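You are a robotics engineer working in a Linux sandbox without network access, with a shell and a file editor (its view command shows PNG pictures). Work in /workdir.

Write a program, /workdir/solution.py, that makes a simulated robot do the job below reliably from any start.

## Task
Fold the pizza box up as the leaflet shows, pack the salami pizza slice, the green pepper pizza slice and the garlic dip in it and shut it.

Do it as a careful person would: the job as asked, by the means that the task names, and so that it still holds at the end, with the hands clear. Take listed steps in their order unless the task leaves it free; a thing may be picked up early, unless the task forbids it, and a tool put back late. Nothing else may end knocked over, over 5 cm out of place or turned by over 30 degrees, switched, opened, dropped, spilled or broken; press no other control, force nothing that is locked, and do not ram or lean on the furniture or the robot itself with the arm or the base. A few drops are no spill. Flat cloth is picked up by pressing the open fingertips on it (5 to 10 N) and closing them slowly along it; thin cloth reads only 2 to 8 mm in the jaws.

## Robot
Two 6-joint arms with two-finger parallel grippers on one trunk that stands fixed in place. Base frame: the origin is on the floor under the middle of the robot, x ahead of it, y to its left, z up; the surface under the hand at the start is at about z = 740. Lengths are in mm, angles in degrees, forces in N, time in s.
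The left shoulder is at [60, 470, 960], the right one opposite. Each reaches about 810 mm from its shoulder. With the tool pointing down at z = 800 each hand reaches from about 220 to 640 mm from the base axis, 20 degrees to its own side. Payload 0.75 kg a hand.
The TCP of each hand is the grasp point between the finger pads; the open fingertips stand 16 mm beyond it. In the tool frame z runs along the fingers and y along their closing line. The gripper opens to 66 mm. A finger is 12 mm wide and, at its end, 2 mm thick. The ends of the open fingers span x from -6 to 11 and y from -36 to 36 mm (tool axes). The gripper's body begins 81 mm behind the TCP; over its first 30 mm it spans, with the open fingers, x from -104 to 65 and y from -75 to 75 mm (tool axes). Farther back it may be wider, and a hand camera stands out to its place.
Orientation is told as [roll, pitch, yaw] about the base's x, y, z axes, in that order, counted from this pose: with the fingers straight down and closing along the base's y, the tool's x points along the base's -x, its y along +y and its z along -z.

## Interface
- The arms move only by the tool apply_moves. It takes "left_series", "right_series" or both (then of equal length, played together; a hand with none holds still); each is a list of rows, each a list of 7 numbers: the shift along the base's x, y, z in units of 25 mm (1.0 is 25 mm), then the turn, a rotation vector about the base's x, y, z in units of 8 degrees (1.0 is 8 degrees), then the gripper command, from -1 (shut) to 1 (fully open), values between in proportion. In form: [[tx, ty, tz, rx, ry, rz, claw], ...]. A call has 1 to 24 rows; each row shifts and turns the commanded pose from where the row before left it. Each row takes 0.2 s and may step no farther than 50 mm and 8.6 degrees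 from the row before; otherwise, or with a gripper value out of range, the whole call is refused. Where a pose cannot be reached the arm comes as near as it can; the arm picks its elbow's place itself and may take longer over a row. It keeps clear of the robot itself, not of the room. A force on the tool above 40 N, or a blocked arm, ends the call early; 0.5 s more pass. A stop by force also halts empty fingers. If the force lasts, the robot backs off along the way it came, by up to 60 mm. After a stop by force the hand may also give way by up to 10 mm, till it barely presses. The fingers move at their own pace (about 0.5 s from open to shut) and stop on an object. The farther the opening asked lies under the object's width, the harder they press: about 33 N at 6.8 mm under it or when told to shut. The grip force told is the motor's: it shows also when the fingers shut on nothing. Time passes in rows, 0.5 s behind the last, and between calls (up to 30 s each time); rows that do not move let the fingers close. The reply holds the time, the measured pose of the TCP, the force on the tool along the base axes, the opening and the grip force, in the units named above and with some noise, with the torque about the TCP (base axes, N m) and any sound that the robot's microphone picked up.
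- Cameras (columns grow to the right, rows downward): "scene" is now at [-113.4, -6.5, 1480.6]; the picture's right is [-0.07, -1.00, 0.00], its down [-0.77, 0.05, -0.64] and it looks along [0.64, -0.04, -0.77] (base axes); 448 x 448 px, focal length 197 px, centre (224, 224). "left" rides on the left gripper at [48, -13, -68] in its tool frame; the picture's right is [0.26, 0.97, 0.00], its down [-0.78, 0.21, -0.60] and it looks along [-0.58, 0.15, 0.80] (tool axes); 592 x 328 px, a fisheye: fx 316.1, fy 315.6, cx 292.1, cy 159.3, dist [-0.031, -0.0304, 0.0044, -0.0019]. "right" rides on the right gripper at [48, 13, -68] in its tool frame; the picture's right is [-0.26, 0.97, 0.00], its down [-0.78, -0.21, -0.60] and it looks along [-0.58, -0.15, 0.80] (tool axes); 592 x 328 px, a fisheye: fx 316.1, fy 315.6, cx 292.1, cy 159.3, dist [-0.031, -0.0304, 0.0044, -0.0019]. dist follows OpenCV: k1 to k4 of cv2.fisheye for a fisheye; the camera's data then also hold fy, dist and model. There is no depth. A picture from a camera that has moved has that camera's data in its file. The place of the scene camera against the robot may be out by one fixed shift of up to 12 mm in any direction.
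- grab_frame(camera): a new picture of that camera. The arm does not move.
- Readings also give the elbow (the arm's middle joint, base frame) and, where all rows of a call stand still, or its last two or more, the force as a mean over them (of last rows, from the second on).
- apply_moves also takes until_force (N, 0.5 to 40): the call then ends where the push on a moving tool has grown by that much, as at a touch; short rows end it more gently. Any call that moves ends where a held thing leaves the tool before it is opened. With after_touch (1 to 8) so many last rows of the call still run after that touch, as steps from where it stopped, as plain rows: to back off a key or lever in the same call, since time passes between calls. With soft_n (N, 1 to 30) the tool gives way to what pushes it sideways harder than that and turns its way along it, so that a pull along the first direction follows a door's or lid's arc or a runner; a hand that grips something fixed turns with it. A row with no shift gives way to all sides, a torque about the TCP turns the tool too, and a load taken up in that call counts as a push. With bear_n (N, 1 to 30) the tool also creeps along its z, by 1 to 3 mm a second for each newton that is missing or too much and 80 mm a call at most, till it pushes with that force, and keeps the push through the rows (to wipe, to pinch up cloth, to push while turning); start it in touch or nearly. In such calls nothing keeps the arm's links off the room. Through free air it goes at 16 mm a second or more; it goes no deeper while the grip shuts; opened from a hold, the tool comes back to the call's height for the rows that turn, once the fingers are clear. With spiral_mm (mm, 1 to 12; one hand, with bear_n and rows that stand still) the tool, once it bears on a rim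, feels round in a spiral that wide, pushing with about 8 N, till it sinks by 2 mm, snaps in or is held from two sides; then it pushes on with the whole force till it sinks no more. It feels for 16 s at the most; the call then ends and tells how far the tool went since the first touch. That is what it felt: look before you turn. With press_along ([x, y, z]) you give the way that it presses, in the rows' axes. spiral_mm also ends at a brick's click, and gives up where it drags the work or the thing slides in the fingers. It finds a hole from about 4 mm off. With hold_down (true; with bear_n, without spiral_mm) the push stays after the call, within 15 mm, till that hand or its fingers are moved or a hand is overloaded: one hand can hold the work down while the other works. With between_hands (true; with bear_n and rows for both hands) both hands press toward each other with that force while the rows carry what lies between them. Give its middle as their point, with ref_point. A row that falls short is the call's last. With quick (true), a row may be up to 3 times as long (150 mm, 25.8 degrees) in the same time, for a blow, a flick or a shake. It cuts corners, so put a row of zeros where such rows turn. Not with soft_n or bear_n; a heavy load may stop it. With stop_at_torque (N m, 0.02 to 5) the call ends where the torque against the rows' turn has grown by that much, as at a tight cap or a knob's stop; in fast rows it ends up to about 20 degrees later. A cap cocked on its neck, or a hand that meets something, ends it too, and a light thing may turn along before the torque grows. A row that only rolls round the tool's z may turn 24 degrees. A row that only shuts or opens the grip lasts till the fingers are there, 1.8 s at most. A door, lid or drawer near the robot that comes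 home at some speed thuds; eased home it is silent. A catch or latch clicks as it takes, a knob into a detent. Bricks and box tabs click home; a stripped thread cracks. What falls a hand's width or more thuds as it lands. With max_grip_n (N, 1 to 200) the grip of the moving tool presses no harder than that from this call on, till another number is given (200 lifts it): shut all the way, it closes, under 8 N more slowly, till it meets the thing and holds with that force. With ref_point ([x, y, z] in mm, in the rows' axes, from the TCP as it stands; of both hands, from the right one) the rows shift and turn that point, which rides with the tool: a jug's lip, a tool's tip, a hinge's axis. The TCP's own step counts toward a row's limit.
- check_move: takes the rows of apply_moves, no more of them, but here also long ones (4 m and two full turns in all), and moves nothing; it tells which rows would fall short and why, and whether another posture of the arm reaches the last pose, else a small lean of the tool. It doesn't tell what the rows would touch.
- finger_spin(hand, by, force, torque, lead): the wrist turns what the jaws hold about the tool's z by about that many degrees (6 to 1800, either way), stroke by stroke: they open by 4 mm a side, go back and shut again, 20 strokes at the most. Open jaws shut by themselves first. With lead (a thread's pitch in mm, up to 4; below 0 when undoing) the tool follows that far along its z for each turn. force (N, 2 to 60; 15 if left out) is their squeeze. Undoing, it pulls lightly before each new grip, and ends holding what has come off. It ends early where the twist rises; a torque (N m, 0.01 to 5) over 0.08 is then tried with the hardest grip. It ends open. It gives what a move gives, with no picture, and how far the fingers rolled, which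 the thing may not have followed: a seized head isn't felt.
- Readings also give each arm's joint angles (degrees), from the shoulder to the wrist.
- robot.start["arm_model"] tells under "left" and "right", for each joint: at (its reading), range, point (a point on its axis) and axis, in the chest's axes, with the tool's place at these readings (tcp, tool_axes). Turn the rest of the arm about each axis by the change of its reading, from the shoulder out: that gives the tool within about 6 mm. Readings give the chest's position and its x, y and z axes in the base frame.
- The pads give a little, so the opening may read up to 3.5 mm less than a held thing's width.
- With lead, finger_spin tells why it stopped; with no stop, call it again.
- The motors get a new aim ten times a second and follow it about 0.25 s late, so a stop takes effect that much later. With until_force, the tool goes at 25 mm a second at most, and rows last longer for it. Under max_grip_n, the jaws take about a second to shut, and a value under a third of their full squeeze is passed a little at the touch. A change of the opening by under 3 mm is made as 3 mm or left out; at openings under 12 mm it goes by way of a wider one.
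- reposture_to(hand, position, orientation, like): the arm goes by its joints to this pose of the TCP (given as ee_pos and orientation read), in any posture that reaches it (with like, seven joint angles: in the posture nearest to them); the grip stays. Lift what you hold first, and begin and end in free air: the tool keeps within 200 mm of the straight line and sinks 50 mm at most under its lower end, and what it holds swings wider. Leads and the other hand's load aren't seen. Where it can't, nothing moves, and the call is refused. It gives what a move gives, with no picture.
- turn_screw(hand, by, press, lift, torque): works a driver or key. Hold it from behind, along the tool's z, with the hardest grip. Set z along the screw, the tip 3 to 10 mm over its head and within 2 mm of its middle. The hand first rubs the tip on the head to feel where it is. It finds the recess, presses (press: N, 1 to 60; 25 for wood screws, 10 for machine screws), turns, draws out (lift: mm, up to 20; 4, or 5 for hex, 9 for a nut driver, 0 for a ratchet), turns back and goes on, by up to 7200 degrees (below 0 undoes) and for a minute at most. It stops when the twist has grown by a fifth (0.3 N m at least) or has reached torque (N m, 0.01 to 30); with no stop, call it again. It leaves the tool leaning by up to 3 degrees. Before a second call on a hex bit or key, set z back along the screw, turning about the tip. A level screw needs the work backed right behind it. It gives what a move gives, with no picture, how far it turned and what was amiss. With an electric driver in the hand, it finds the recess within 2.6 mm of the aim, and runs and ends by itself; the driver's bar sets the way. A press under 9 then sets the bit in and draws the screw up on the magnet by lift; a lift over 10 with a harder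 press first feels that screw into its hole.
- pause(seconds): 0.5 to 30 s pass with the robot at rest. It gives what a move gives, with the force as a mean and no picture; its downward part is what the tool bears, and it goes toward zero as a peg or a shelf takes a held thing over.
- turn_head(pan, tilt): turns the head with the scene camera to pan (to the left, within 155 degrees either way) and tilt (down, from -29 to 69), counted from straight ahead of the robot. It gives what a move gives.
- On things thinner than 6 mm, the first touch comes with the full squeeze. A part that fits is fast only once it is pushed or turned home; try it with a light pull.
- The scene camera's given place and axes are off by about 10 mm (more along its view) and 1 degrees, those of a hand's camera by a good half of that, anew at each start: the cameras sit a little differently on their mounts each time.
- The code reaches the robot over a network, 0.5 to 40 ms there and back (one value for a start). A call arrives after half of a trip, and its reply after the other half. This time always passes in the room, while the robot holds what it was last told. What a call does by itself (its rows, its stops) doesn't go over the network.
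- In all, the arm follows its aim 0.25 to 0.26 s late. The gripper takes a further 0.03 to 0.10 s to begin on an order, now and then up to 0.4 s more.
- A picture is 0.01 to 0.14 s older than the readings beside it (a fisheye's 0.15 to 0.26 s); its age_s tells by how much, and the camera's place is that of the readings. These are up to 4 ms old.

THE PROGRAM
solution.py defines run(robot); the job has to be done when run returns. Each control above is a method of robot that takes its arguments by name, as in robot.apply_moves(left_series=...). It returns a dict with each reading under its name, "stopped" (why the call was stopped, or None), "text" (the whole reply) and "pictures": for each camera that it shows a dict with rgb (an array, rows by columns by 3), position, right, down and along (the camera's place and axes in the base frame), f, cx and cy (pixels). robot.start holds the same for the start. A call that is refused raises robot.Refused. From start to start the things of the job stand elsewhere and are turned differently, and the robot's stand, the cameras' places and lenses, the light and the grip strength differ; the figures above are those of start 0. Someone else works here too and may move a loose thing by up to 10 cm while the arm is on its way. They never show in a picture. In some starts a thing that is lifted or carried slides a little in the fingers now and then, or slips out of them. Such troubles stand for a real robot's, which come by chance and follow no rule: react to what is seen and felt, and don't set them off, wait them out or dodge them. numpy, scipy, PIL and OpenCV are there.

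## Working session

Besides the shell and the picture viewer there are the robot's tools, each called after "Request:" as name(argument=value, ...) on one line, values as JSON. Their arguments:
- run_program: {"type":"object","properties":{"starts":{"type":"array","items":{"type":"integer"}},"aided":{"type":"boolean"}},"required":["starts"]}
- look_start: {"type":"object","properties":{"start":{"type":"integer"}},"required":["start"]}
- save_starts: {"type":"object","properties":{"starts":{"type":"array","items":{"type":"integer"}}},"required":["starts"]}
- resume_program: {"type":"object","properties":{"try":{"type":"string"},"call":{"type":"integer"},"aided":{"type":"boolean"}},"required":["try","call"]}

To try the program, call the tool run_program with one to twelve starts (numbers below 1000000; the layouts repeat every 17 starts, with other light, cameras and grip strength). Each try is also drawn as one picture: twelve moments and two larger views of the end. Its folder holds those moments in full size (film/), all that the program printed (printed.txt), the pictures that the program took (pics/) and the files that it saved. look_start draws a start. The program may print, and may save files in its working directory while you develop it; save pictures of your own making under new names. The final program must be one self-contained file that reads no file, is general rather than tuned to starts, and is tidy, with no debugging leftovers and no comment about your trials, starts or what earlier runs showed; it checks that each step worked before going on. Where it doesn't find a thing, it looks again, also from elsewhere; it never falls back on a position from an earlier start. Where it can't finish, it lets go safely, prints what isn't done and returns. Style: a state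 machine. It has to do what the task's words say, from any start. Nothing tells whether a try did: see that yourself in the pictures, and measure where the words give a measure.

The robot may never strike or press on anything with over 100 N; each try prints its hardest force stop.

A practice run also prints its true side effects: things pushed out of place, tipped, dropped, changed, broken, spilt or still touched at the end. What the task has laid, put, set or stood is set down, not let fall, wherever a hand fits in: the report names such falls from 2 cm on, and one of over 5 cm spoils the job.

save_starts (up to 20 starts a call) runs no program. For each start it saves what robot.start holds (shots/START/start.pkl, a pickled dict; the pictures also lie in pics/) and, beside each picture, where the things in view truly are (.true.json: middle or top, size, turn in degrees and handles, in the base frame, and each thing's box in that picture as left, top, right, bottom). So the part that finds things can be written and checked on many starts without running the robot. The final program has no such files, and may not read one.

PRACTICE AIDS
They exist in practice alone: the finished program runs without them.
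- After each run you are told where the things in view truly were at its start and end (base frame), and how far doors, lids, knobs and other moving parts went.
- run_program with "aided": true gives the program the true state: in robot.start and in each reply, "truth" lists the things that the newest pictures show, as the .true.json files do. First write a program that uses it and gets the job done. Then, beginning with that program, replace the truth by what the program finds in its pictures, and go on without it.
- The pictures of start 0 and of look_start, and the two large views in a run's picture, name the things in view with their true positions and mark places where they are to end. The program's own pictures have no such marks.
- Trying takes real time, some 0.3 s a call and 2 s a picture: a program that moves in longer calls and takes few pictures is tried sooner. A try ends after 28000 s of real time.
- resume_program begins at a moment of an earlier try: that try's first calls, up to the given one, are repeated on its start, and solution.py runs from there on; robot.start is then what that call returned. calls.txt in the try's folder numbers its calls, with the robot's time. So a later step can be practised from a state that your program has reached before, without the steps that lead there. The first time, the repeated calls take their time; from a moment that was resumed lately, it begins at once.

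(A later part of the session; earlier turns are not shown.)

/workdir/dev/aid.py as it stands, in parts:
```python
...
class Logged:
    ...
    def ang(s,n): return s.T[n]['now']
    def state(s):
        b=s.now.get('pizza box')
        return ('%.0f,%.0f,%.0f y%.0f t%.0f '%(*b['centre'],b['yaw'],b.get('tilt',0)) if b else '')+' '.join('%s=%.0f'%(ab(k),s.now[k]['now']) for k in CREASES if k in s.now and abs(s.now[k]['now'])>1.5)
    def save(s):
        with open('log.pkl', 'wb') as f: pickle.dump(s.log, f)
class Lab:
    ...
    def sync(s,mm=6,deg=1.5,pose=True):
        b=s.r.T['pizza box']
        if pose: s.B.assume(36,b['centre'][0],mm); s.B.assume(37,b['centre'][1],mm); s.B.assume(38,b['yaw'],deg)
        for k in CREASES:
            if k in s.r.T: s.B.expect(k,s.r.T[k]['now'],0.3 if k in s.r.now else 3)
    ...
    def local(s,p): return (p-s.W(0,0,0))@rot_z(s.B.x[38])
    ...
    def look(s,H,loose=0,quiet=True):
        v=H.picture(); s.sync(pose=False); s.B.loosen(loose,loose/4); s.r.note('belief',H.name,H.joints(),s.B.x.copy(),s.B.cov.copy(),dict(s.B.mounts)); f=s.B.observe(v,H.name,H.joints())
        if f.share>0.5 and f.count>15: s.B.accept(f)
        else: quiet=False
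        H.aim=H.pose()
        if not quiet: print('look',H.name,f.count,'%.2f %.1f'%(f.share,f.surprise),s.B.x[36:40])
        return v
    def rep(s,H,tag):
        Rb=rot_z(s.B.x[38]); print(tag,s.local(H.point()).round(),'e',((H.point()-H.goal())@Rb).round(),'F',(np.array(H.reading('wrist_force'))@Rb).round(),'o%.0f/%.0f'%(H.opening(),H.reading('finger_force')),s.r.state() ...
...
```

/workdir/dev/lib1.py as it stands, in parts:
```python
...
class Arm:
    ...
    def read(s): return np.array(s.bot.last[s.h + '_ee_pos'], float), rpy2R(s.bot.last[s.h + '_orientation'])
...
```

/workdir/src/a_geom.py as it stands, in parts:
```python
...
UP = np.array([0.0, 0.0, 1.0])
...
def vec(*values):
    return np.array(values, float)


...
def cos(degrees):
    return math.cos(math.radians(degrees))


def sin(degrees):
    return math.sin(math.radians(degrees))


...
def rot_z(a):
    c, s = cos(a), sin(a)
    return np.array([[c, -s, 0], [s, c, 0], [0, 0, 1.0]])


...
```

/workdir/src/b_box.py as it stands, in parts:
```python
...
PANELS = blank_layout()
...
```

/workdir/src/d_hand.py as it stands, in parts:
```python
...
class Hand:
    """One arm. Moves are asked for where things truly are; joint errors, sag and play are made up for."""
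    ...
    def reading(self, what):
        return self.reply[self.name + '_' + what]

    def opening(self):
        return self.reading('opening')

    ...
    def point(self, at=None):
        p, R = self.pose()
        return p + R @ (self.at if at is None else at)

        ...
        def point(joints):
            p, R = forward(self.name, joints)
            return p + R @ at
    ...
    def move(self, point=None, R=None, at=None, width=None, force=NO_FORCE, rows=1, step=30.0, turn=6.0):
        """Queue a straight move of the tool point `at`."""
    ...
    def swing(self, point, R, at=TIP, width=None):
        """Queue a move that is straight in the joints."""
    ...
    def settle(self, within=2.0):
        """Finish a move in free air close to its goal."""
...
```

```bash
cd /workdir; cat src/d_hand.py dev/aid.py dev/mk.sh dev/e11.py
```

```text
# ---------------------------------------------------------------- moving a hand

PLAY = vec(0.27, 0.55, 0.36, 0.2, 0.25, 0.25)
STIFFNESS = vec(65, 340, 220, 55, 50, 12)
NO_FORCE = np.zeros(3)


class Trouble(Exception):
    """A step did not go as it should."""


class Hand:
    """One arm. Moves are asked for where things truly are; joint errors, sag and play are made up for."""

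    def __init__(self, robot, belief, name):
        self.robot, self.belief, self.name = robot, belief, name
        self.reply, self.queue = robot.start, []
        self.width = self.opening()
        self.restart()

    def restart(self):
        self.told = self.joints()
        self.rest, self.sag = self.told.copy(), np.zeros(6)
        self.aim, self.force, self.at = self.pose(), NO_FORCE, TIP

    def reading(self, what):
        return self.reply[self.name + '_' + what]

    def opening(self):
        return self.reading('opening')

    def joints(self):
        rough = np.array(self.reading('joint angles'), float)[[0, 1, 3, 4, 5, 6]]
        q = inverse(self.name, np.array(self.reading('ee_pos'), float), from_rpy(self.reading('orientation')), rough)
        return q if q is not None and abs(q - rough).max() < 1 else rough

    def pose(self):
        return forward(self.name, self.joints() + self.belief.joint_error(self.name))

    def point(self, at=None):
        p, R = self.pose()
        return p + R @ (self.at if at is None else at)

    def goal(self, at=None):
        return self.aim[0] + self.aim[1] @ (self.at if at is None else at)

    def solve(self, p, R):
        q = inverse(self.name, p, R, self.told)
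        if q is None or (q < JOINT_LOW).any() or (q > JOINT_HIGH).any():
            raise Trouble('the %s hand cannot reach %s' % (self.name, p.round()))
        return q

    def give(self, q, at, force):
        """How far the soft joints must be commanded past q to push with this force."""
        def point(joints):
            p, R = forward(self.name, joints)
            return p + R @ at
        torque = np.array([(point(q + 0.1 * d) - point(q)) @ force for d in np.eye(6)]) / math.radians(0.1) / 1000
        return np.degrees(torque / STIFFNESS)

    def add_row(self, q, width, force):
        self.aim, self.width, self.force = forward(self.name, q), width, force
        want = q - self.belief.joint_error(self.name) - self.sag
        if force.any():
            want = want + self.give(q, self.at, force)
        change = want - self.rest
        told = np.where(abs(change) > 0.04, want + PLAY * np.sign(change), self.told)
        told[2] = max(told[2], 13.0)
        (p0, R0), (p1, R1) = forward(self.name, self.told), forward(self.name, told)
        self.told, self.rest = told, np.clip(self.rest, told - PLAY, told + PLAY)
        row = np.r_[(p1 - p0) / 25, rotvec(R1 @ R0.T) / 8]
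        parts = int(max(norm(row[:3]) / 1.95, norm(row[3:]) / 1.06)) + 1
        self.queue += [[float(v) for v in row / parts] + [float(np.clip(width / 33 - 1, -1, 1))]] * parts

    def move(self, point=None, R=None, at=None, width=None, force=NO_FORCE, rows=1, step=30.0, turn=6.0):
        """Queue a straight move of the tool point `at`."""
        self.at = self.at if at is None else at
        start, R0, width0, force0 = self.goal(), self.aim[1], self.width, self.force
        way = np.zeros(3) if point is None else point - start
        swing = np.zeros(3) if R is None else rotvec(R @ R0.T)
        width = width0 if width is None else width
        rows = max(rows, math.ceil(norm(way) / step), math.ceil(norm(swing) / turn))
        for t in np.arange(1, rows + 1) / rows:
            Rt = rot(swing * t) @ R0
            self.add_row(self.solve(start + way * t - Rt @ self.at, Rt), width0 + (width - width0) * t,
                         force0 + (force - force0) * t)
        return self

    def swing(self, point, R, at=TIP, width=None):
        """Queue a move that is straight in the joints."""
        self.at = at
        q0, q1 = self.solve(*self.aim), self.solve(point - R @ at, R)
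        (p0, R0), (p1, R1) = self.aim, forward(self.name, q1)
        rows = math.ceil(max(norm(p1 - p0) / 38, norm(rotvec(R1 @ R0.T)) / 7, abs(q1 - q0).max() / 8, 1))
        for t in np.arange(1, rows + 1) / rows:
            self.add_row(q0 + (q1 - q0) * t, self.width if width is None else width, NO_FORCE)
        return self

    def run(self, free=False, **options):
        """Play the queued rows. `free` says that they end clear of everything, so the sag can be measured."""
        rows, self.queue = self.queue, []
        for k in range(0, len(rows), 24):
            self.reply = self.robot.apply_moves(**{self.name + '_series': rows[k:k + 24]}, **options)
            if self.reply['stopped']:
                self.restart()
                raise Trouble(self.reply['stopped'])
        if free:
            self.sag = self.joints() - self.rest
        return self

    def settle(self, within=2.0):
        """Finish a move in free air close to its goal."""
        self.run(free=True)
        for _ in range(3):
            if norm(self.point() - self.goal()) < within:
                break
            self.move().run(free=True)
        return self

    def picture(self):
        self.queue += [[0.0] * 6 + [float(np.clip(self.width / 33 - 1, -1, 1))]]
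        self.run()
        view = View(self.robot.grab_frame(camera=self.name)['pictures'][self.name])
        if self.name not in self.belief.mounts:
            self.belief.mounts[self.name] = mount_from_fingers(self.name, view, self.opening())
        self.belief.aim_camera(view, self.name, self.joints(), self.belief.x)
        return view


import pickle
np.set_printoptions(precision=1,suppress=True,linewidth=220)
NAMES={'right side':'side+','left side':'side-','right front ear':'front ear+','left front ear':'front ear-','right back ear':'back ear+','left back ear':'back ear-','front wall':'front','wall top':'top','inner wall':'inner','back wall':'back','lid':'lid','right lid wing':'wing+','left lid wing':'wing-','lid flap':'flap'}
def ab(k): return ''.join(w[0] for w in k.split()[:-1])+(k.split()[-1][0] if ' ' in k else k[:2])+(k[-1] if k[-1] in '+-' else '')
class Logged:
    def __init__(s, robot):
        s._r = robot; s.start = robot.start; s.Refused = robot.Refused; s.log = [('start', {}, robot.start)]; s.T={}; s.now={}; s._up(robot.start)
    def _up(s,r):
        t=r.get('truth'); t=(t['things'] if isinstance(t,dict) else t) or []
        s.now={NAMES.get(x['name'].replace('pizza box ',''),x['name']):x for x in t}; s.T.update(s.now)
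    def __getattr__(s, name):
        f = getattr(s._r, name)
        def g(**kw):
            r = f(**kw); s.log.append((name, kw, r)); s._up(r); return r
        return g
    def note(s, *a): s.log.append(('note', a, {}))
    def ang(s,n): return s.T[n]['now']
    def state(s):
        b=s.now.get('pizza box')
        return ('%.0f,%.0f,%.0f y%.0f t%.0f '%(*b['centre'],b['yaw'],b.get('tilt',0)) if b else '')+' '.join('%s=%.0f'%(ab(k),s.now[k]['now']) for k in CREASES if k in s.now and abs(s.now[k]['now'])>1.5)
    def save(s):
        with open('log.pkl', 'wb') as f: pickle.dump(s.log, f)
class Lab:
    def __init__(s, robot):
        s.r=robot; s.B=Belief(); s.L=Hand(robot,s.B,'left'); s.R=Hand(robot,s.B,'right'); s.sync(12,3)
    def sync(s,mm=6,deg=1.5,pose=True):
        b=s.r.T['pizza box']
        if pose: s.B.assume(36,b['centre'][0],mm); s.B.assume(37,b['centre'][1],mm); s.B.assume(38,b['yaw'],deg)
        for k in CREASES:
            if k in s.r.T: s.B.expect(k,s.r.T[k]['now'],0.3 if k in s.r.now else 3)
    def W(s,u,v,z): x=s.B.x; return vec(x[36],x[37],x[39])+rot_z(x[38])@vec(u,v,z)
    def D(s,u,v,z): return rot_z(s.B.x[38])@vec(u,v,z)
    def local(s,p): return (p-s.W(0,0,0))@rot_z(s.B.x[38])
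    def O(s,yaw,tilt=(0,0,0)): return rot_z(s.B.x[38])@rot(tilt)@rot_z(yaw)@DOWNWARD
    def look(s,H,loose=0,quiet=True):
        v=H.picture(); s.sync(pose=False); s.B.loosen(loose,loose/4); s.r.note('belief',H.name,H.joints(),s.B.x.copy(),s.B.cov.copy(),dict(s.B.mounts)); f=s.B.observe(v,H.name,H.joints())
        if f.share>0.5 and f.count>15: s.B.accept(f)
        else: quiet=False
        H.aim=H.pose()
        if not quiet: print('look',H.name,f.count,'%.2f %.1f'%(f.share,f.surprise),s.B.x[36:40])
        return v
    def rep(s,H,tag):
        Rb=rot_z(s.B.x[38]); print(tag,s.local(H.point()).round(),'e',((H.point()-H.goal())@Rb).round(),'F',(np.array(H.reading('wrist_force'))@Rb).round(),'o%.0f/%.0f'%(H.opening(),H.reading('finger_force')),s.r.state())
def run(robot):
    L = Logged(robot)
    try: main(Lab(L))
    finally: L.save()
#!/bin/bash
cd /workdir; cat src/a_geom.py src/b_box.py src/c_est.py src/d_hand.py dev/aid.py "$@" > solution.py; python3 -m py_compile solution.py
def finger(w, s): return vec(2.6, s*w/2, 16)
def main(X):
    A, H, W, O, D = X.R, X.L, X.W, X.O, X.D
    A.swing(W(0,-130,170), O(0,(0,25,0))).run(True); X.look(A)
    A.swing(W(60,-120,120), O(90)).run(True); X.look(A)
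    H.swing(W(-20,230,170), O(0,(0,25,0))).run(True); X.look(H)
    H.swing(W(0,250,120), O(-90,(-35,0,0))).run(True); X.look(H)
    H.move(W(0,200,40),O(-90,(-40,0,0)),width=0).settle(); H.move(W(0,200,9)).settle(); H.move(W(0,200,3),force=-25*UP,rows=3).run(); X.rep(H,'hold')
    w=56; OUT=finger(w,-1); IN=finger(w,1); v=-20
    for N,grip,P in ((3,10,20),(3,16,26),(3,22,32)):
        A.swing(W(143,v,40),O(90,(0,7,0)),at=OUT,width=w).run(True); X.look(A,3)
        A.move(W(143,v,7)).settle(); A.move(W(143,v,0),force=-2*UP,rows=2).run()
        A.move(W(135.5,v,0),force=D(-N,0,-2),rows=3).run(); X.rep(A,'in')
        A.move(W(135.5-w,v,3),O(90,(0,2,0)),at=IN,force=D(-N,0,-P),rows=4).run(); X.rep(A,'pin')
        A.width=0; A.move(force=D(0,0,-P),rows=4).run(max_grip_n=grip); X.rep(A,'grip')
        for a in (3,8,14,22,32,45):
            A.move(R=O(90,(0,-a,0)),force=D(0,0,-P-5),rows=2).run(); X.rep(A,a)
            if X.r.ang('side+')<2: break
        ok=X.r.ang('side+')>20
        A.width=66; A.move(force=D(0,0,-8),rows=2).run(max_grip_n=200); A.move(A.goal()+D(15,0,30)).run(True); X.rep(A,'rel')
        if ok: break
    X.r.pause(seconds=10); X.rep(A,'10s'); A.picture()
```

View /workdir/start0/pics/000_scene.png

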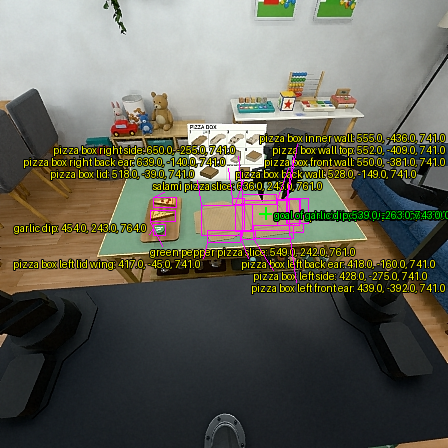

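```bash
cd /workdir; ls runs/014_start14 runs/014_start14/*/ pics; cat runs/014_start14/printed.txt; python3 -c "
import json
t=json.load(open('shots/0/pics/000_scene.true.json'))
t=t['things'] if isinstance(t,dict) else t
for x in t: print(x)
"
```

```text
pics:

runs/014_start14:
calls.txt
film
film.png
log.pkl
pics
printed.txt
solution.py

runs/014_start14/film/:
00_0s.png
01_7s.png
02_15s.png
03_26s.png
04_31s.png
05_37s.png
06_43s.png
07_49s.png
08_54s.png
09_65s.png
10_70s.png
11_72s.png

runs/014_start14/pics/:
000_left.json
000_left.png
000_right.json
000_right.png
000_scene.json
000_scene.png
003_right.json
003_right.png
007_right.json
007_right.png
010_left.json
010_left.png
014_left.json
014_left.png
022_right.json
022_right.png
042_right.json
042_right.png
058_right.json
058_right.png
hold [  1. 202.   4.] e [1. 2. 1.] F [-1. -2. 22.] o0/23 358,-113,742 y6 t0 
in [135. -20.  -1.] e [-1. -0. -1.] F [13.  5. -1.] o57/2 358,-113,742 y6 t0 
pin [ 79. -21.   2.] e [-1. -1. -1.] F [11.  5. 10.] o56/2 358,-113,741 y6 t0 
grip [ 79. -20.   2.] e [-1. -0. -1.] F [-3. -2.  9.] o56/8 358,-113,741 y6 t0 si+=2
3 [ 79. -21.   2.] e [-1. -1. -1.] F [ 6.  3. 11.] o56/9 358,-113,741 y6 t0 si+=7
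8 [ 79. -21.   2.] e [-1. -1. -1.] F [10.  5. 10.] o56/8 358,-113,741 y6 t0 si+=13
14 [ 78. -22.   2.] e [-2. -2. -1.] F [11.  7.  8.] o55/8 358,-113,741 y6 t0 si+=19
22 [ 64. -24.  -3.] e [-15.  -4.  -6.] F [-1.  0. 11.] o27/1 357,-113,741 y6 t0 si+=3
32 [ 57. -25. -10.] e [-23.  -5. -13.] F [1. 1. 1.] o0/8 357,-113,742 y6 t0 si+=3
45 [ 56. -27. -14.] e [-23.  -7. -17.] F [6. 1. 7.] o0/8 357,-113,742 y6 t0 si+=3
rel [ 83. -16.  32.] e [-11.   4.  -1.] F [-1.  0. -4.] o66/0 357,-113,742 y6 t0 si+=3
in [135. -20.  -0.] e [-0. -0. -0.] F [ 7.  1. -1.] o56/2 357,-113,742 y6 t0 si+=3
pin [ 78. -20.   2.] e [-1. -0. -1.] F [14.  8. 10.] o57/2 357,-113,741 y6 t0 si+=5
grip [ 82. -22.   2.] e [ 2. -2. -1.] F [1. 2. 9.] o46/9 355,-113,742 y6 t0 si+=6
3 [ 81. -22.   2.] e [ 2. -2. -1.] F [13.  8. 12.] o46/14 355,-113,741 y6 t0 si+=11
8 [ 78. -25.   2.] e [-1. -5. -1.] F [13.  6. 12.] o42/14 351,-114,741 y5 t0 si+=15
14 [ 77. -26.   2.] e [-3. -6. -1.] F [12.  6. 13.] o41/15 349,-114,741 y4 t0 si+=20
22 [ 58. -30.  -7.] e [-22. -10. -10.] F [ 2.  1. 10.] o0/13 347,-115,742 y4 t0 
rel [ 88. -20.  36.] e [-7.  0.  3.] F [-0. -0. -3.] o66/0 346,-115,742 y3 t0 si+=4
in [135. -21.  -0.] e [-1. -1. -0.] F [10.  3.  1.] o56/1 346,-115,742 y3 t0 si+=4
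pin [ 79. -21.   2.] e [-1. -1. -1.] F [10.  5. 18.] o56/0 346,-115,741 y3 t0 si+=6
grip [ 82. -22.   2.] e [ 2. -2. -1.] F [-2. -2. 18.] o46/20 345,-115,742 y3 t0 si+=6
3 [ 82. -22.   2.] e [ 2. -2. -1.] F [10.  5. 19.] o46/19 345,-115,741 y3 t0 si+=11
8 [ 81. -23.   2.] e [ 1. -3. -1.] F [13.  8. 14.] o46/18 344,-115,741 y3 t0 si+=16
14 [ 79. -25.   2.] e [-1. -5. -1.] F [15.  8. 13.] o44/18 341,-115,741 y2 t0 si+=21
22 [ 77. -26.   2.] e [-3. -6. -1.] F [14.  8. 13.] o42/17 339,-115,741 y2 t0 si+=28
32 [ 75. -27.   3.] e [-4. -7.  0.] F [13.  5. 16.] o41/16 337,-116,741 y1 t0 si+=37
45 [ 76. -27.   3.] e [-4. -7. -0.] F [13.  2. 28.] o41/16 337,-116,741 y1 t0 si+=48
Traceback (most recent call last):
  File "solution.py", line 642, in run
    try: main(Lab(L))
         ~~~~^^^^^^^^
  File "solution.py", line 663, in main
    A.width=66; A.move(force=D(0,0,-8),rows=2).run(max_grip_n=200); A.move(A.goal()+D(15,0,30)).run(True); X.rep(A,'rel')
                ~~~~~~~~~~~~~~~~~~~~~~~~~~~~~~~~~~^^^^^^^^^^^^^^^^
  File "solution.py", line 573, in run
    raise Trouble(self.reply['stopped'])
<run_path>.Trouble: stopped in row 2 (right hand): the force on the tool passed its limit at 41 N (the readings are from after the stop); the commanded pose is now the measured one
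{'name': 'pizza box', 'centre': [539.0, -265.0, 741.0], 'size': [173.0, 183.0, 3.0], 'yaw': 5.0, 'tilt': 0, 'foot_top_z': [740.0, 743.0], 'box': [244, 200, 289, 230]}
{'name': 'salami pizza slice', 'centre': [636.0, 243.0, 761.0], 'size': [115.0, 56.0, 18.0], 'yaw': -90.0, 'tilt': 0, 'foot_top_z': [752.0, 770.0], 'box': [153, 197, 176, 207]}
{'name': 'pizza box inside', 'top': [539.0, -263.0, 743.0], 'size': [146.0, 146.0], 'yaw': 5.0}
{'name': 'green pepper pizza slice', 'centre': [549.0, 242.0, 761.0], 'size': [115.0, 56.0, 18.0], 'yaw': 90.0, 'tilt': 0, 'foot_top_z': [752.0, 770.0], 'box': [150, 210, 175, 221]}
{'name': 'garlic dip', 'centre': [454.0, 243.0, 764.0], 'size': [51.0, 51.0, 24.0], 'yaw': -90.0, 'tilt': 0, 'foot_top_z': [752.0, 776.0], 'box': [153, 224, 165, 235]}
{'name': 'pizza box left back ear', 'centre': [418.0, -160.0, 741.0], 'handles': [[426.0, -138.0, 741.0]], 'moves': 'turns', 'axis': [1.0, 0.09, 0.0], 'pivot': [420.0, -188.0, 741.0], 'now': 0.0, 'shut_open': [90.0, 0.0], 'box': [241, 230, 255, 239]}
{'name': 'pizza box left side', 'centre': [428.0, -275.0, 741.0], 'moves': 'turns', 'axis': [-0.09, 1.0, 0.0], 'pivot': [453.0, -273.0, 741.0], 'now': 0.0, 'shut_open': [90.0, 0.0], 'box': [253, 225, 293, 238]}
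{'name': 'pizza box left lid wing', 'centre': [417.0, -45.0, 741.0], 'handles': [[402.0, -35.0, 741.0]], 'moves': 'turns', 'axis': [-0.09, 1.0, 0.0], 'pivot': [436.0, -46.0, 741.0], 'now': 0.0, 'shut_open': [90.0, 0.0], 'box': [207, 230, 240, 242]}
{'name': 'pizza box back wall', 'centre': [528.0, -149.0, 741.0], 'moves': 'turns', 'axis': [1.0, 0.09, 0.0], 'pivot': [530.0, -174.0, 741.0], 'now': -0.0, 'shut_open': [90.0, 0.0], 'box': [235, 204, 252, 231]}
{'name': 'pizza box left front ear', 'centre': [439.0, -392.0, 741.0], 'handles': [[451.0, -414.0, 741.0]], 'moves': 'turns', 'axis': [-1.0, -0.09, 0.0], 'pivot': [436.0, -363.0, 741.0], 'now': -0.0, 'shut_open': [90.0, 0.0], 'box': [289, 223, 303, 232]}
{'name': 'pizza box lid', 'centre': [518.0, -39.0, 741.0], 'moves': 'turns', 'axis': [1.0, 0.09, 0.0], 'pivot': [526.0, -125.0, 741.0], 'now': 0.0, 'shut_open': [90.0, 0.0], 'box': [201, 205, 242, 235]}
{'name': 'pizza box front wall', 'centre': [550.0, -381.0, 741.0], 'moves': 'turns', 'axis': [-1.0, -0.09, 0.0], 'pivot': [547.0, -356.0, 741.0], 'now': -0.0, 'shut_open': [90.0, 0.0], 'box': [277, 199, 299, 225]}
{'name': 'pizza box wall top', 'centre': [552.0, -409.0, 741.0], 'moves': 'turns', 'axis': [-1.0, -0.09, 0.0], 'pivot': [552.0, -405.0, 741.0], 'now': -0.0, 'shut_open': [90.0, 0.0], 'box': [286, 199, 300, 223]}
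{'name': 'pizza box right back ear', 'centre': [639.0, -140.0, 741.0], 'handles': [[633.0, -119.0, 741.0]], 'moves': 'turns', 'axis': [1.0, 0.09, 0.0], 'pivot': [642.0, -167.0, 741.0], 'now': 0.0, 'shut_open': [90.0, 0.0], 'box': [232, 198, 244, 205]}
{'name': 'pizza box right side', 'centre': [650.0, -255.0, 741.0], 'moves': 'turns', 'axis': [0.09, -1.0, 0.0], 'pivot': [625.0, -257.0, 741.0], 'now': 0.0, 'shut_open': [90.0, 0.0], 'box': [242, 194, 276, 204]}
{'name': 'pizza box inner wall', 'centre': [555.0, -436.0, 741.0], 'handles': [[556.0, -452.0, 741.0]], 'moves': 'turns', 'axis': [-1.0, -0.09, 0.0], 'pivot': [552.0, -412.0, 741.0], 'now': 0.0, 'shut_open': [90.0, 0.0], 'box': [287, 198, 308, 223]}
```

View /workdir/runs/014_start14/film.png

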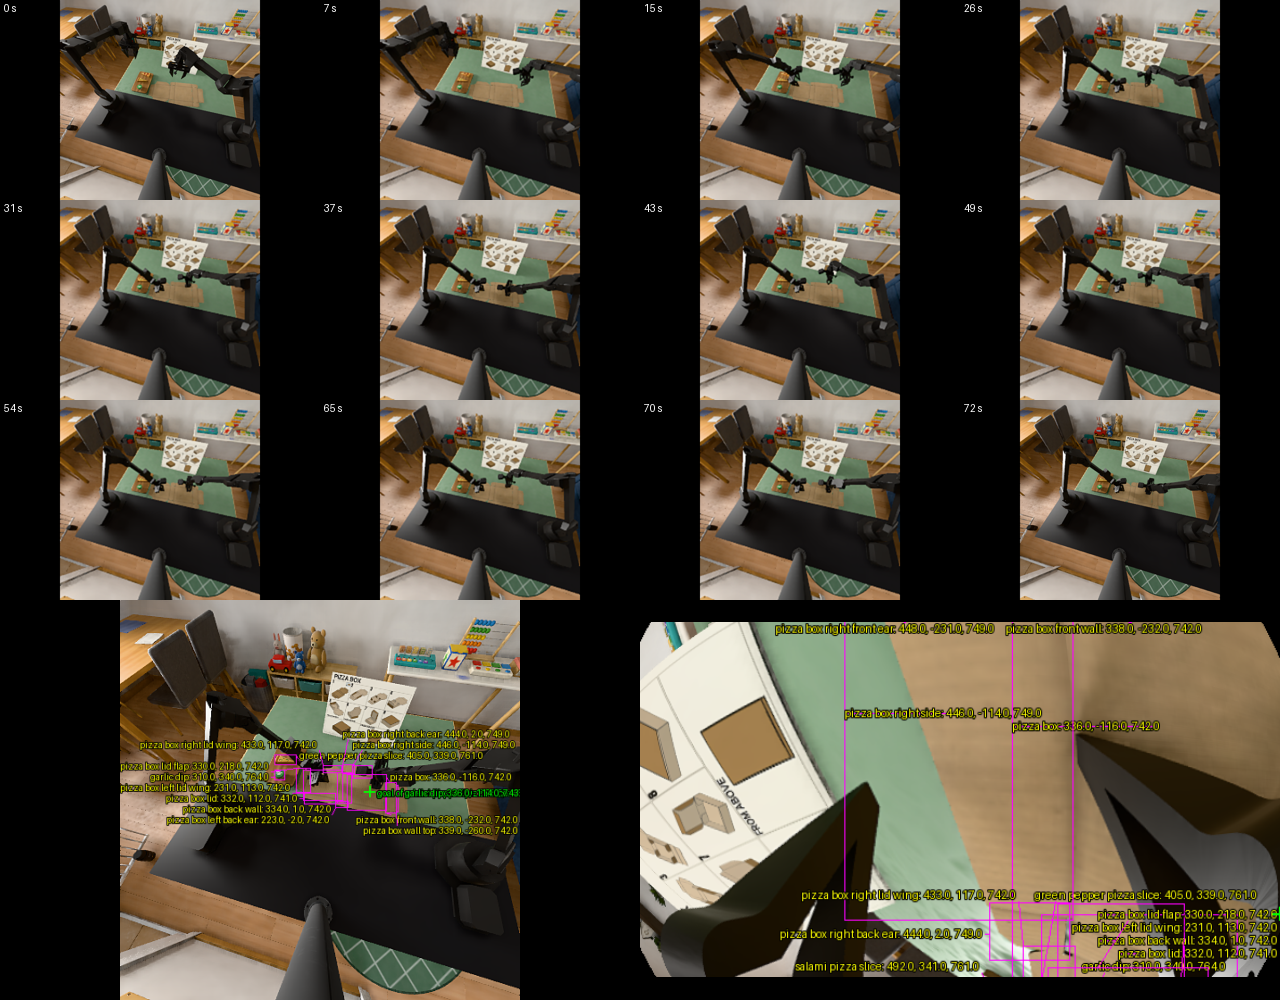

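```bash
cd /workdir; tail -22 runs/013_start14/printed.txt; head -5 runs/014_start14/calls.txt | cut -c1-250; tail -3 runs/014_start14/calls.txt | cut -c1-250; python3 - <<'E'
import pickle
l=pickle.load(open('runs/014_start14/log.pkl','rb'))
print(len([x for x in l if x[0] not in('note','start')]))
E
```

```text
pin [105. -84.   1.] e [-2.  0. -2.] F [-4. -6.  7.] o63/2 358,-113,742 y6 t0 fe+=2
8 [106. -84.   1.] e [-1.  0. -2.] F [-5. -8.  9.] o63/1 358,-113,742 y6 t0 fe+=10
16 [106. -84.   1.] e [-1.  0. -2.] F [-6. -9. 11.] o63/0 358,-113,742 y6 t0 fe+=19
28 [106. -84.   2.] e [-1.  0. -1.] F [ -8. -11.  11.] o62/0 358,-113,742 y6 t0 fe+=31
40 [106. -84.   2.] e [-1.  1. -1.] F [-12. -14.  16.] o61/0 358,-113,742 y6 t0 fe+=44
Traceback (most recent call last):
  File "solution.py", line 642, in run
    try: main(Lab(L))
         ~~~~^^^^^^^^
  File "solution.py", line 661, in main
    A.move(R=O(0,(-a,0,0)),force=D(0,0 if grip else N,-12),rows=3).run(); X.rep(A,a)
    ~~~~~~^^^^^^^^^^^^^^^^^^^^^^^^^^^^^^^^^^^^^^^^^^^^^^^^^^^^^^^^
  File "solution.py", line 552, in move
    self.add_row(self.solve(start + way * t - Rt @ self.at, Rt), width0 + (width - width0) * t,
                 ~~~~~~~~~~^^^^^^^^^^^^^^^^^^^^^^^^^^^^^^^^^^^^
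  File "solution.py", line 517, in solve
    raise Trouble('the %s hand cannot reach %s' % (self.name, p.round()))
<run_path>.Trouble: the right hand cannot reach [ 478. -194.  778.]
1 1.9 s apply_moves
2 2.7 s apply_moves
3 2.7 s grab_frame
4 6.8 s apply_moves
5 7.5 s apply_moves
59 70.1 s apply_moves
60 71.2 s apply_moves
61 72.0 s apply_moves
61
```

```bash
cd /workdir; python3 - <<'E'
s=open('dev/aid.py').read()
i=s.index('def run(robot):')
s=s[:i]+'''    def ckpt(s,name):
        n=s.r.base+len([x for x in s.r.log if x[0] not in('note','start')])
        d={k:v for k,v in s.__dict__.items() if k not in ('r','L','R')}
        hs={h.name:{k:v for k,v in h.__dict__.items() if k not in('robot','belief','reply')} for h in (s.L,s.R)}
        pickle.dump((d,hs,s.r.T,n),open('ck_%s.pkl'%name,'wb')); print('CK',name,n)
    def load(s,path):
        d,hs,T,n=pickle.load(open('/workdir/runs/'+path,'rb')); s.__dict__.update(d); s.r.base=n; T.update(s.r.T); s.r.T=T
        for h in (s.L,s.R): h.__dict__.update(hs[h.name]); h.belief=s.B
def run(robot):
    L = Logged(robot); L.base=0
    try: main(Lab(L))
    except Trouble as e: print('TROUBLE',e,L.state())
    finally: L.save()
'''
s=s.replace("s.R=Hand(robot,s.B,'right'); s.sync(12,3)","s.R=Hand(robot,s.B,'right')\n        if 'pizza box' in robot.T: s.sync(12,3)")
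open('dev/aid.py','w').write(s)
E
cat > dev/e12.py <<'E'
def finger(w, s): return vec(2.6, s*w/2, 16)
def ratchet(X,A,name,L,mid,yaw,cycles,G=22,P=22):
    W,O,D=X.W,X.O,X.D
    _,pt,out,_=PANELS[name]; o=vec(*out,0); ax=vec(out[1],-out[0],0); c=vec(*pt,0)+mid
    s=np.sign((rot_z(yaw)@vec(0,1,0))@o)
    def P_(d,z): return W(*(c+o*d+UP*z))
    def T(a): return O(yaw,ax*a)
    for k,top in enumerate(cycles):
        th=X.r.ang(name)
        w=min(L*cos(th)+11,66)
        if k==0:
            A.swing(P_(-4,45),T(-3),at=finger(w,-s),width=66).run(True); X.look(A,4)
        A.move(P_(-4,10),T(-2.5 if th<8 else 0),at=finger(w,-s),width=w).settle()
        A.move(P_(-4,3),force=-P*UP,rows=3).run(); X.rep(A,'dn')
        A.width=0; A.move(rows=4,force=-P*UP).run(max_grip_n=G); X.rep(A,'grip')
        w=A.opening(); A.at=finger(w,-s)
        A.move(P_(-1,3),force=-P*UP)
        for a in (12,30,top):
            A.move(R=T(a),force=-P*UP,rows=2).run(); X.rep(A,a)
        A.move(R=T(top-25),force=-6*UP,rows=2).run(); X.rep(A,'back')
        w=min(A.opening()+14,66)
        A.move(P_(-2,6),at=finger(w,-s),width=w,rows=2).run(max_grip_n=200)
        A.move(P_(-3,8),T(0),at=finger(62,-s),width=62).run(); X.rep(A,'rel')
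        A.move(P_(-4,45),T(0),at=finger(66,-s),width=66).run(True); X.look(A,5); print('RES',X.r.ang(name))
def main(X):
    A, H, W, O, D = X.R, X.L, X.W, X.O, X.D
    A.swing(W(0,-130,170), O(0,(0,25,0))).run(True); X.look(A)
    A.swing(W(60,-120,120), O(90)).run(True); X.look(A)
    X.ckpt('a')
    ratchet(X,A,'side+',49,vec(0,-20,0),90,(52,52,52,45))
    X.r.pause(seconds=10); X.rep(A,'10s'); X.ckpt('b')
E
dev/mk.sh dev/e12.py
```

```text
(no output)
```

Request:
run_program(starts=[15], aided=true)

```text
start 15: the program crashed; ended at 8 s after 6 calls; force stops 0; side effects: none; picture: runs/015_start15/film.png
truly, at the start (base frame, mm): pizza box middle [409.0, -217.0, 741.0], turned -8.0 degrees; salami pizza slice middle [542.0, 241.0, 761.0], turned -90.0 degrees; pizza box inside top [409.0, -216.0, 743.0], turned -8.0 degrees; green pepper pizza slice middle [455.0, 239.0, 761.0], turned 90.0 degrees; garlic dip middle [360.0, 240.0, 764.0], turned -90.0 degrees; pizza serving board middle [450.0, 240.0, 746.0], turned -90.0 degrees; pizza box left back ear middle [316.0, -86.0, 741.0], turned to 0.0 degrees (shut 90.0, open 0.0); pizza box lid flap middle [458.0, 113.0, 741.0], turned to 0.0 degrees (shut 90.0, open 0.0); pizza box left lid wing middle [343.0, 26.0, 741.0], turned to 0.0 degrees (shut 90.0, open 0.0); pizza box left side middle [299.0, -201.0, 741.0], turned to 0.0 degrees (shut 90.0, open 0.0); pizza box back wall middle [426.0, -102.0, 741.0], turned to -0.0 degrees (shut 90.0, open 0.0); pizza box lid middle [442.0, 8.0, 741.0], turned to 0.0 degrees (shut 90.0, open 0.0); pizza box right lid wing middle [543.0, -4.0, 741.0], turned to 0.0 degrees (shut 90.0, open 0.0); pizza box left front ear middle [282.0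, -317.0, 741.0], turned to -0.0 degrees (shut 90.0, open 0.0); pizza box right back ear middle [536.0, -119.0, 741.0], turned to 0.0 degrees (shut 90.0, open 0.0); pizza box front wall middle [392.0, -332.0, 741.0], turned to -0.0 degrees (shut 90.0, open 0.0)
truly, at the end (base frame, mm): pizza box middle [409.0, -217.0, 741.0], turned -8.0 degrees; salami pizza slice middle [542.0, 241.0, 761.0], turned -90.0 degrees; pizza box inside top [409.0, -216.0, 743.0], turned -8.0 degrees; green pepper pizza slice middle [455.0, 239.0, 761.0], turned 90.0 degrees; garlic dip middle [360.0, 240.0, 764.0], turned -90.0 degrees; pizza box front wall middle [392.0, -332.0, 741.0], turned to -0.0 degrees (shut 90.0, open 0.0); pizza box right front ear middle [501.0, -350.0, 741.0], turned to -0.0 degrees (shut 90.0, open 0.0); pizza box wall top middle [388.0, -360.0, 741.0], turned to -0.0 degrees (shut 90.0, open 0.0); pizza box inner wall middle [384.0, -387.0, 741.0], turned to 0.0 degrees (shut 90.0, open 0.0); pizza box right side middle [519.0, -234.0, 741.0], turned to 0.0 degrees (shut 90.0, open 0.0); pizza box left front ear middle [282.0, -317.0, 741.0], turned to -0.0 degrees (shut 90.0, open 0.0); pizza box left side middle [299.0, -201.0, 741.0], turned to 0.0 degrees (shut 90.0, open 0.0); pizza box back wall middle [426.0, -102.0, 741.0], turned to -0.0 degrees (shut 90.0, open 0.0); pizza box right back ear middle [536.0, -119.0, 741.0], turned to 0.0 degrees (shut 90.0, open 0.0); pizza serving board middle [450.0, 240.0, 746.0], turned -90.0 degrees; pizza box lid flap middle [458.0, 113.0, 741.0], turned to 0.0 degrees (shut 90.0, open 0.0)
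truly, parts that move: pizza box left back ear turns from 90 (shut) to 0 (open) degrees: 0 at the start, 0 to 0 on the way, 0 at the end; pizza box lid flap turns from 90 (shut) to 0 (open) degrees: 0 at the start, 0 to 0 on the way, 0 at the end; pizza box left lid wing turns from 90 (shut) to 0 (open) degrees: 0 at the start, 0 to 0 on the way, 0 at the end; pizza box left side turns from 90 (shut) to 0 (open) degrees: 0 at the start, 0 to 0 on the way, 0 at the end; pizza box back wall turns from 90 (shut) to 0 (open) degrees: -0 at the start, -0 to -0 on the way, -0 at the end; pizza box lid turns from 90 (shut) to 0 (open) degrees: 0 at the start, 0 to 0 on the way, 0 at the end; pizza box right lid wing turns from 90 (shut) to 0 (open) degrees: 0 at the start, 0 to 0 on the way, 0 at the end; pizza box left front ear turns from 90 (shut) to 0 (open) degrees: -0 at the start, -0 to -0 on the way, -0 at the end
Traceback (most recent call last):
  File "solution.py", line 651, in run
    try: main(Lab(L))
         ~~~~^^^^^^^^
  File "solution.py", line 682, in main
    X.ckpt('a')
    ~~~~~~^^^^^
  File "solution.py", line 645, in ckpt
    pickle.dump((d,hs,s.r.T,n),open('ck_%s.pkl'%name,'wb')); print('CK',name,n)
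    ~~~~~~~~~~~^^^^^^^^^^^^^^^^^^^^^^^^^^^^^^^^^^^^^^^^^^^^
_pickle.PicklingError: Can't pickle <class '<run_path>.Belief'>: import of module '<run_path>' failed
```

```bash
cd /workdir; python3 - <<'E'
s=open('dev/aid.py').read()
s=s.replace("if k not in ('r','L','R')}","if k not in ('r','L','R','B')}; d['_B']=s.B.__dict__")
s=s.replace("s.__dict__.update(d); s.r.base=n","s.B.__dict__.update(d.pop('_B')); s.__dict__.update(d); s.r.base=n")
s=s.replace("    except Trouble as e: print('TROUBLE',e,L.state())","    except Trouble as e: print('TROUBLE',e,L.state())\n    except Exception:\n        import traceback; print(''.join(traceback.format_exc().splitlines(True)[-7:]))")
open('dev/aid.py','w').write(s)
E
dev/mk.sh dev/e12.py
```

```text
(no output)
```

Request:
run_program(starts=[15], aided=true)

```text
start 15: the program ran to its end; ended at 101 s after 62 calls; force stops 0; side effects: none; picture: runs/016_start15/film.png
truly, at the start (base frame, mm): pizza box middle [409.0, -217.0, 741.0], turned -8.0 degrees; salami pizza slice middle [542.0, 241.0, 761.0], turned -90.0 degrees; pizza box inside top [409.0, -216.0, 743.0], turned -8.0 degrees; green pepper pizza slice middle [455.0, 239.0, 761.0], turned 90.0 degrees; garlic dip middle [360.0, 240.0, 764.0], turned -90.0 degrees; pizza serving board middle [450.0, 240.0, 746.0], turned -90.0 degrees; pizza box left back ear middle [316.0, -86.0, 741.0], turned to 0.0 degrees (shut 90.0, open 0.0); pizza box lid flap middle [458.0, 113.0, 741.0], turned to 0.0 degrees (shut 90.0, open 0.0); pizza box left lid wing middle [343.0, 26.0, 741.0], turned to 0.0 degrees (shut 90.0, open 0.0); pizza box left side middle [299.0, -201.0, 741.0], turned to 0.0 degrees (shut 90.0, open 0.0); pizza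 box back wall middle [426.0, -102.0, 741.0], turned to -0.0 degrees (shut 90.0, open 0.0); pizza box lid middle [442.0, 8.0, 741.0], turned to 0.0 degrees (shut 90.0, open 0.0); pizza box right lid wing middle [543.0, -4.0, 741.0], turned to 0.0 degrees (shut 90.0, open 0.0); pizza box left front ear middle [282.0, -317.0, 741.0], turned to -0.0 degrees (shut 90.0, open 0.0); pizza box right back ear middle [536.0, -119.0, 741.0], turned to 0.0 degrees (shut 90.0, open 0.0); pizza box front wall middle [392.0, -332.0, 741.0], turned to -0.0 degrees (shut 90.0, open 0.0)
truly, at the end (base frame, mm): pizza box middle [385.0, -207.0, 742.0], turned -13.0 degrees; salami pizza slice middle [542.0, 241.0, 761.0], turned -90.0 degrees; pizza box inside top [385.0, -205.0, 743.0], turned -13.0 degrees; green pepper pizza slice middle [455.0, 239.0, 761.0], turned 90.0 degrees; garlic dip middle [360.0, 240.0, 764.0], turned -90.0 degrees; pizza box right side middle [493.0, -231.0, 742.0], turned to 0.0 degrees (shut 90.0, open 0.0); pizza box right front ear middle [467.0, -346.0, 742.0], turned to 0.1 degrees (shut 90.0, open 0.0); pizza box right back ear middle [519.0, -119.0, 742.0], turned to 0.2 degrees (shut 90.0, open 0.0); pizza box front wall middle [359.0, -320.0, 742.0], turned to 0.0 degrees (shut 90.0, open 0.0); pizza box wall top middle [353.0, -347.0, 742.0], turned to -0.0 degrees (shut 90.0, open 0.0); pizza box back wall middle [411.0, -93.0, 741.0], turned to -0.0 degrees (shut 90.0, open 0.0); pizza box inner wall middle [346.0, -374.0, 742.0], turned to 0.0 degrees (shut 90.0, open 0.0); pizza box left side middle [277.0, -182.0, 742.0], turned to 0.0 degrees (shut 90.0, open 0.0); pizza box right lid wing middle [535.0, -5.0, 742.0], turned to 0.0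 degrees (shut 90.0, open 0.0); pizza box left front ear middle [250.0, -296.0, 742.0], turned to 0.1 degrees (shut 90.0, open 0.0); pizza box left back ear middle [303.0, -69.0, 742.0], turned to 0.0 degrees (shut 90.0, open 0.0)
truly, parts that move: pizza box left back ear turns from 90 (shut) to 0 (open) degrees: 0 at the start, 0 to 0 on the way, 0 at the end; pizza box lid flap turns from 90 (shut) to 0 (open) degrees: 0 at the start, 0 to 0 on the way, 0 at the end; pizza box left lid wing turns from 90 (shut) to 0 (open) degrees: 0 at the start, 0 to 0 on the way, 0 at the end; pizza box left side turns from 90 (shut) to 0 (open) degrees: 0 at the start, 0 to 0 on the way, 0 at the end; pizza box back wall turns from 90 (shut) to 0 (open) degrees: -0 at the start, -0 to -0 on the way, -0 at the end; pizza box lid turns from 90 (shut) to 0 (open) degrees: 0 at the start, 0 to 0 on the way, 0 at the end; pizza box right lid wing turns from 90 (shut) to 0 (open) degrees: 0 at the start, 0 to 0 on the way, 0 at the end; pizza box left front ear turns from 90 (shut) to 0 (open) degrees: -0 at the start, -0 to 0.2 on the way, 0.1 at the end
CK a 6
dn [ 80. -23.   3.] e [-3. -3. -0.] F [ 2. -0. 23.] o60/2 409,-217,741 y-8 t0 
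grip [ 78. -23.   3.] e [-4. -3.  0.] F [-4. -3. 23.] o53/18 409,-217,741 y-9 t0 
12 [ 72. -24.  -1.] e [-13.  -4.  -4.] F [-0.  1. 10.] o10/1 409,-217,742 y-9 t0 
30 [ 69. -27.  -8.] e [-17.  -7. -11.] F [6. 3. 1.] o0/26 406,-218,741 y-9 t0 
52 [ 64. -26. -13.] e [-22.  -6. -16.] F [ 5. -0. 10.] o0/25 396,-215,742 y-11 t0 
back [ 75. -22.   0.] e [-10.  -2.  -3.] F [-4. -3.  1.] o0/26 399,-213,742 y-10 t0 
rel [ 82. -23.   9.] e [-1. -3.  1.] F [-5. -3.  2.] o62/0 399,-213,742 y-10 t0 
RES 0.0
dn [ 80. -21.   3.] e [-3. -1. -0.] F [-5. -1. 24.] o60/3 399,-213,741 y-10 t0 
grip [ 79. -20.   3.] e [-4. -0. -0.] F [-3. -1. 28.] o54/19 400,-213,741 y-10 t0 
12 [ 76. -21.  -1.] e [-9. -1. -4.] F [-1.  1. 12.] o19/1 402,-214,742 y-10 t0 
30 [ 72. -22.  -9.] e [-13.  -2. -12.] F [4. 3. 2.] o0/0 403,-216,741 y-10 t0 
52 [ 66. -22. -14.] e [-19.  -2. -17.] F [5. 1. 8.] o0/1 394,-214,741 y-11 t0 
back [ 79. -18.  -0.] e [-6.  2. -3.] F [-4. -3.  1.] o0/0 397,-212,742 y-11 t0 
rel [ 84. -19.   8.] e [0. 1. 0.] F [-6. -4.  2.] o62/0 396,-212,742 y-11 t0 
RES 0.1
dn [ 82. -21.   3.] e [-1. -1. -0.] F [ 1.  0. 25.] o60/2 396,-212,741 y-11 t0 
grip [ 80. -21.   3.] e [-3. -1.  0.] F [-3. -2. 27.] o53/20 397,-212,741 y-11 t0 
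12 [ 77. -22.  -0.] e [-9. -2. -3.] F [ 0. -0. 10.] o22/0 398,-212,742 y-11 t0 
30 [ 70. -24.  -9.] e [-15.  -4. -12.] F [6. 3. 2.] o0/16 400,-213,741 y-11 t0 
52 [ 65. -23. -13.] e [-20.  -3. -16.] F [ 4.  1. 10.] o0/16 389,-211,741 y-12 t0 
back [ 77. -18.   1.] e [-8.  2. -2.] F [-4. -3.  2.] o0/16 390,-210,742 y-12 t0 
rel [ 83. -21.   8.] e [-1. -1. -0.] F [-5. -3.  2.] o62/0 390,-210,742 y-12 t0 
RES 0.0
dn [ 81. -22.   3.] e [-1. -2. -0.] F [ 0.  1. 25.] o60/2 390,-210,741 y-12 t0 
grip [ 79. -22.   3.] e [-3. -2.  0.] F [-5. -2. 26.] o53/20 391,-210,741 y-12 t0 
12 [ 81. -23.   1.] e [-4. -3. -2.] F [ 5.  2. 10.] o32/0 388,-210,742 y-12 t0 
30 [ 71. -24.  -8.] e [-14.  -4. -11.] F [4. 3. 2.] o0/6 389,-211,741 y-12 t0 
45 [ 66. -24. -12.] e [-19.  -4. -15.] F [5. 1. 8.] o0/6 382,-208,742 y-13 t0 
back [ 79. -21.  -0.] e [-7. -1. -3.] F [-5. -4.  2.] o0/6 385,-207,742 y-13 t0 
rel [ 84. -22.   9.] e [ 0. -2.  1.] F [-5. -4.  2.] o62/0 385,-207,742 y-13 t0 
RES 0.0
10s [ 87. -22.  43.] e [0. 0. 0.] F [-0.  0. -3.] o66/0 385,-207,742 y-13 t0 
CK b 62
```

```bash
cd /workdir; cat > dev/e13.py <<'E'
def finger(w, s): return vec(2.6, s*w/2, 16)
class Fold:
    def __init__(f,X,A,name,L,mid,yaw):
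        f.X,f.A,f.name,f.L,f.yaw=X,A,name,L,yaw
        _,pt,out,_=PANELS[name]; f.o=vec(*out,0); f.ax=vec(out[1],-out[0],0); f.c=vec(*pt,0)+mid
        f.s=np.sign((rot_z(yaw)@vec(0,1,0))@f.o)
    def P(f,d,z): return f.X.W(*(f.c+f.o*d+UP*z))
    def T(f,a): return f.X.O(f.yaw,f.ax*a)
    def rep(f,tag):
        A=f.A; X=f.X; w=A.opening(); loc=lambda p:X.local(p)-f.c
        i,o=loc(A.point(finger(w,-f.s))),loc(A.point(finger(w,f.s)))
        print('%s in %.1f,%.1f out %.1f,%.1f Fz%.0f o%.0f/%.0f a=%.0f'%(tag,i@f.o,i[2],o@f.o,o[2],A.reading('wrist_force')[2],w,A.reading('finger_force'),X.r.ang(f.name)))
    def first(f,G,P,top,t0=5.5,t1=1):
        A,X,s,L=f.A,f.X,f.s,f.L
        w=min(66,L+17)
        A.swing(f.P(L+5,45),f.T(-t0),at=finger(w,s),width=w).run(True); X.look(A,5)
        A.move(f.P(L+5,7),f.T(-t0)).settle(); A.move(f.P(L+4,0),force=-2*UP,rows=2); A.move(f.P(L-1,0),force=-2*UP,rows=2)
        A.move(force=-P*UP,rows=2).run(); f.rep('dn')
        for k in (1,2,3,4):
            wk=w-3.3*k; a=-t0+(t0-t1)*k/4
            A.move(f.P(L-1,max(0,3-wk*sin(-a))),f.T(a),at=finger(wk,s),width=wk,force=-P*UP)
        A.run(max_grip_n=G); f.rep('cl')
        return f.turn(G,P,top)
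    def turn(f,G,P,top):
        A,s=f.A,f.s
        A.at=finger(f.L*cos(f.X.r.ang(f.name))-2,-s); A.width=0; A.move(force=-P*UP,rows=2); A.move(R=f.T(top),force=-P*UP,turn=7).run(max_grip_n=G); f.rep('top')
        return f.leave(top)
    def leave(f,top):
        A,X,s=f.A,f.X,f.s
        A.move(R=f.T(top-25),force=-4*UP,rows=2).run()
        w=min(A.opening()+14,66)
        A.move(f.P(-2,7),at=finger(w,-s),width=w,rows=2).run(max_grip_n=200)
        A.move(f.P(-3,12),f.T(0),at=finger(62,-s),width=62)
        A.move(f.P(-4,55),f.T(0),at=finger(66,-s),width=66).run(True); X.look(A,8); print('RES',X.r.state())
        return X.r.ang(f.name)
    def again(f,G,P,top):
        A,X,s=f.A,f.X,f.s
        w=min(f.L*cos(X.r.ang(f.name))+14,66)
        A.move(f.P(-5,10),f.T(0),at=finger(w,-s),width=w).settle()
        A.move(f.P(-5,3),force=-8*UP,rows=2).run()
        A.width=0; A.move(rows=4,force=-8*UP).run(max_grip_n=G); f.rep('grip')
        A.at=finger(A.opening(),-s); A.move(f.P(-1,3),force=-P*UP)
        A.move(R=f.T(top),force=-P*UP,turn=7).run(); f.rep('top')
        return f.leave(top)
def main(X):
    X.load('016_start15/ck_a.pkl')
    f=Fold(X,X.R,'side+',49,vec(0,-20,0),90)
    for G,P,t0,t1 in((22,25,5.5,1),(28,30,5.5,1),(22,30,6.5,0),(33,32,5,2)):
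        if f.first(G,P,50,t0,t1)>12: break
    else: return
    X.ckpt('b')
    for k in range(4): f.again(22,15,50)
    X.r.pause(seconds=20); f.rep('20s'); X.ckpt('c')
E
dev/mk.sh dev/e13.py
```

```text
(no output)
```

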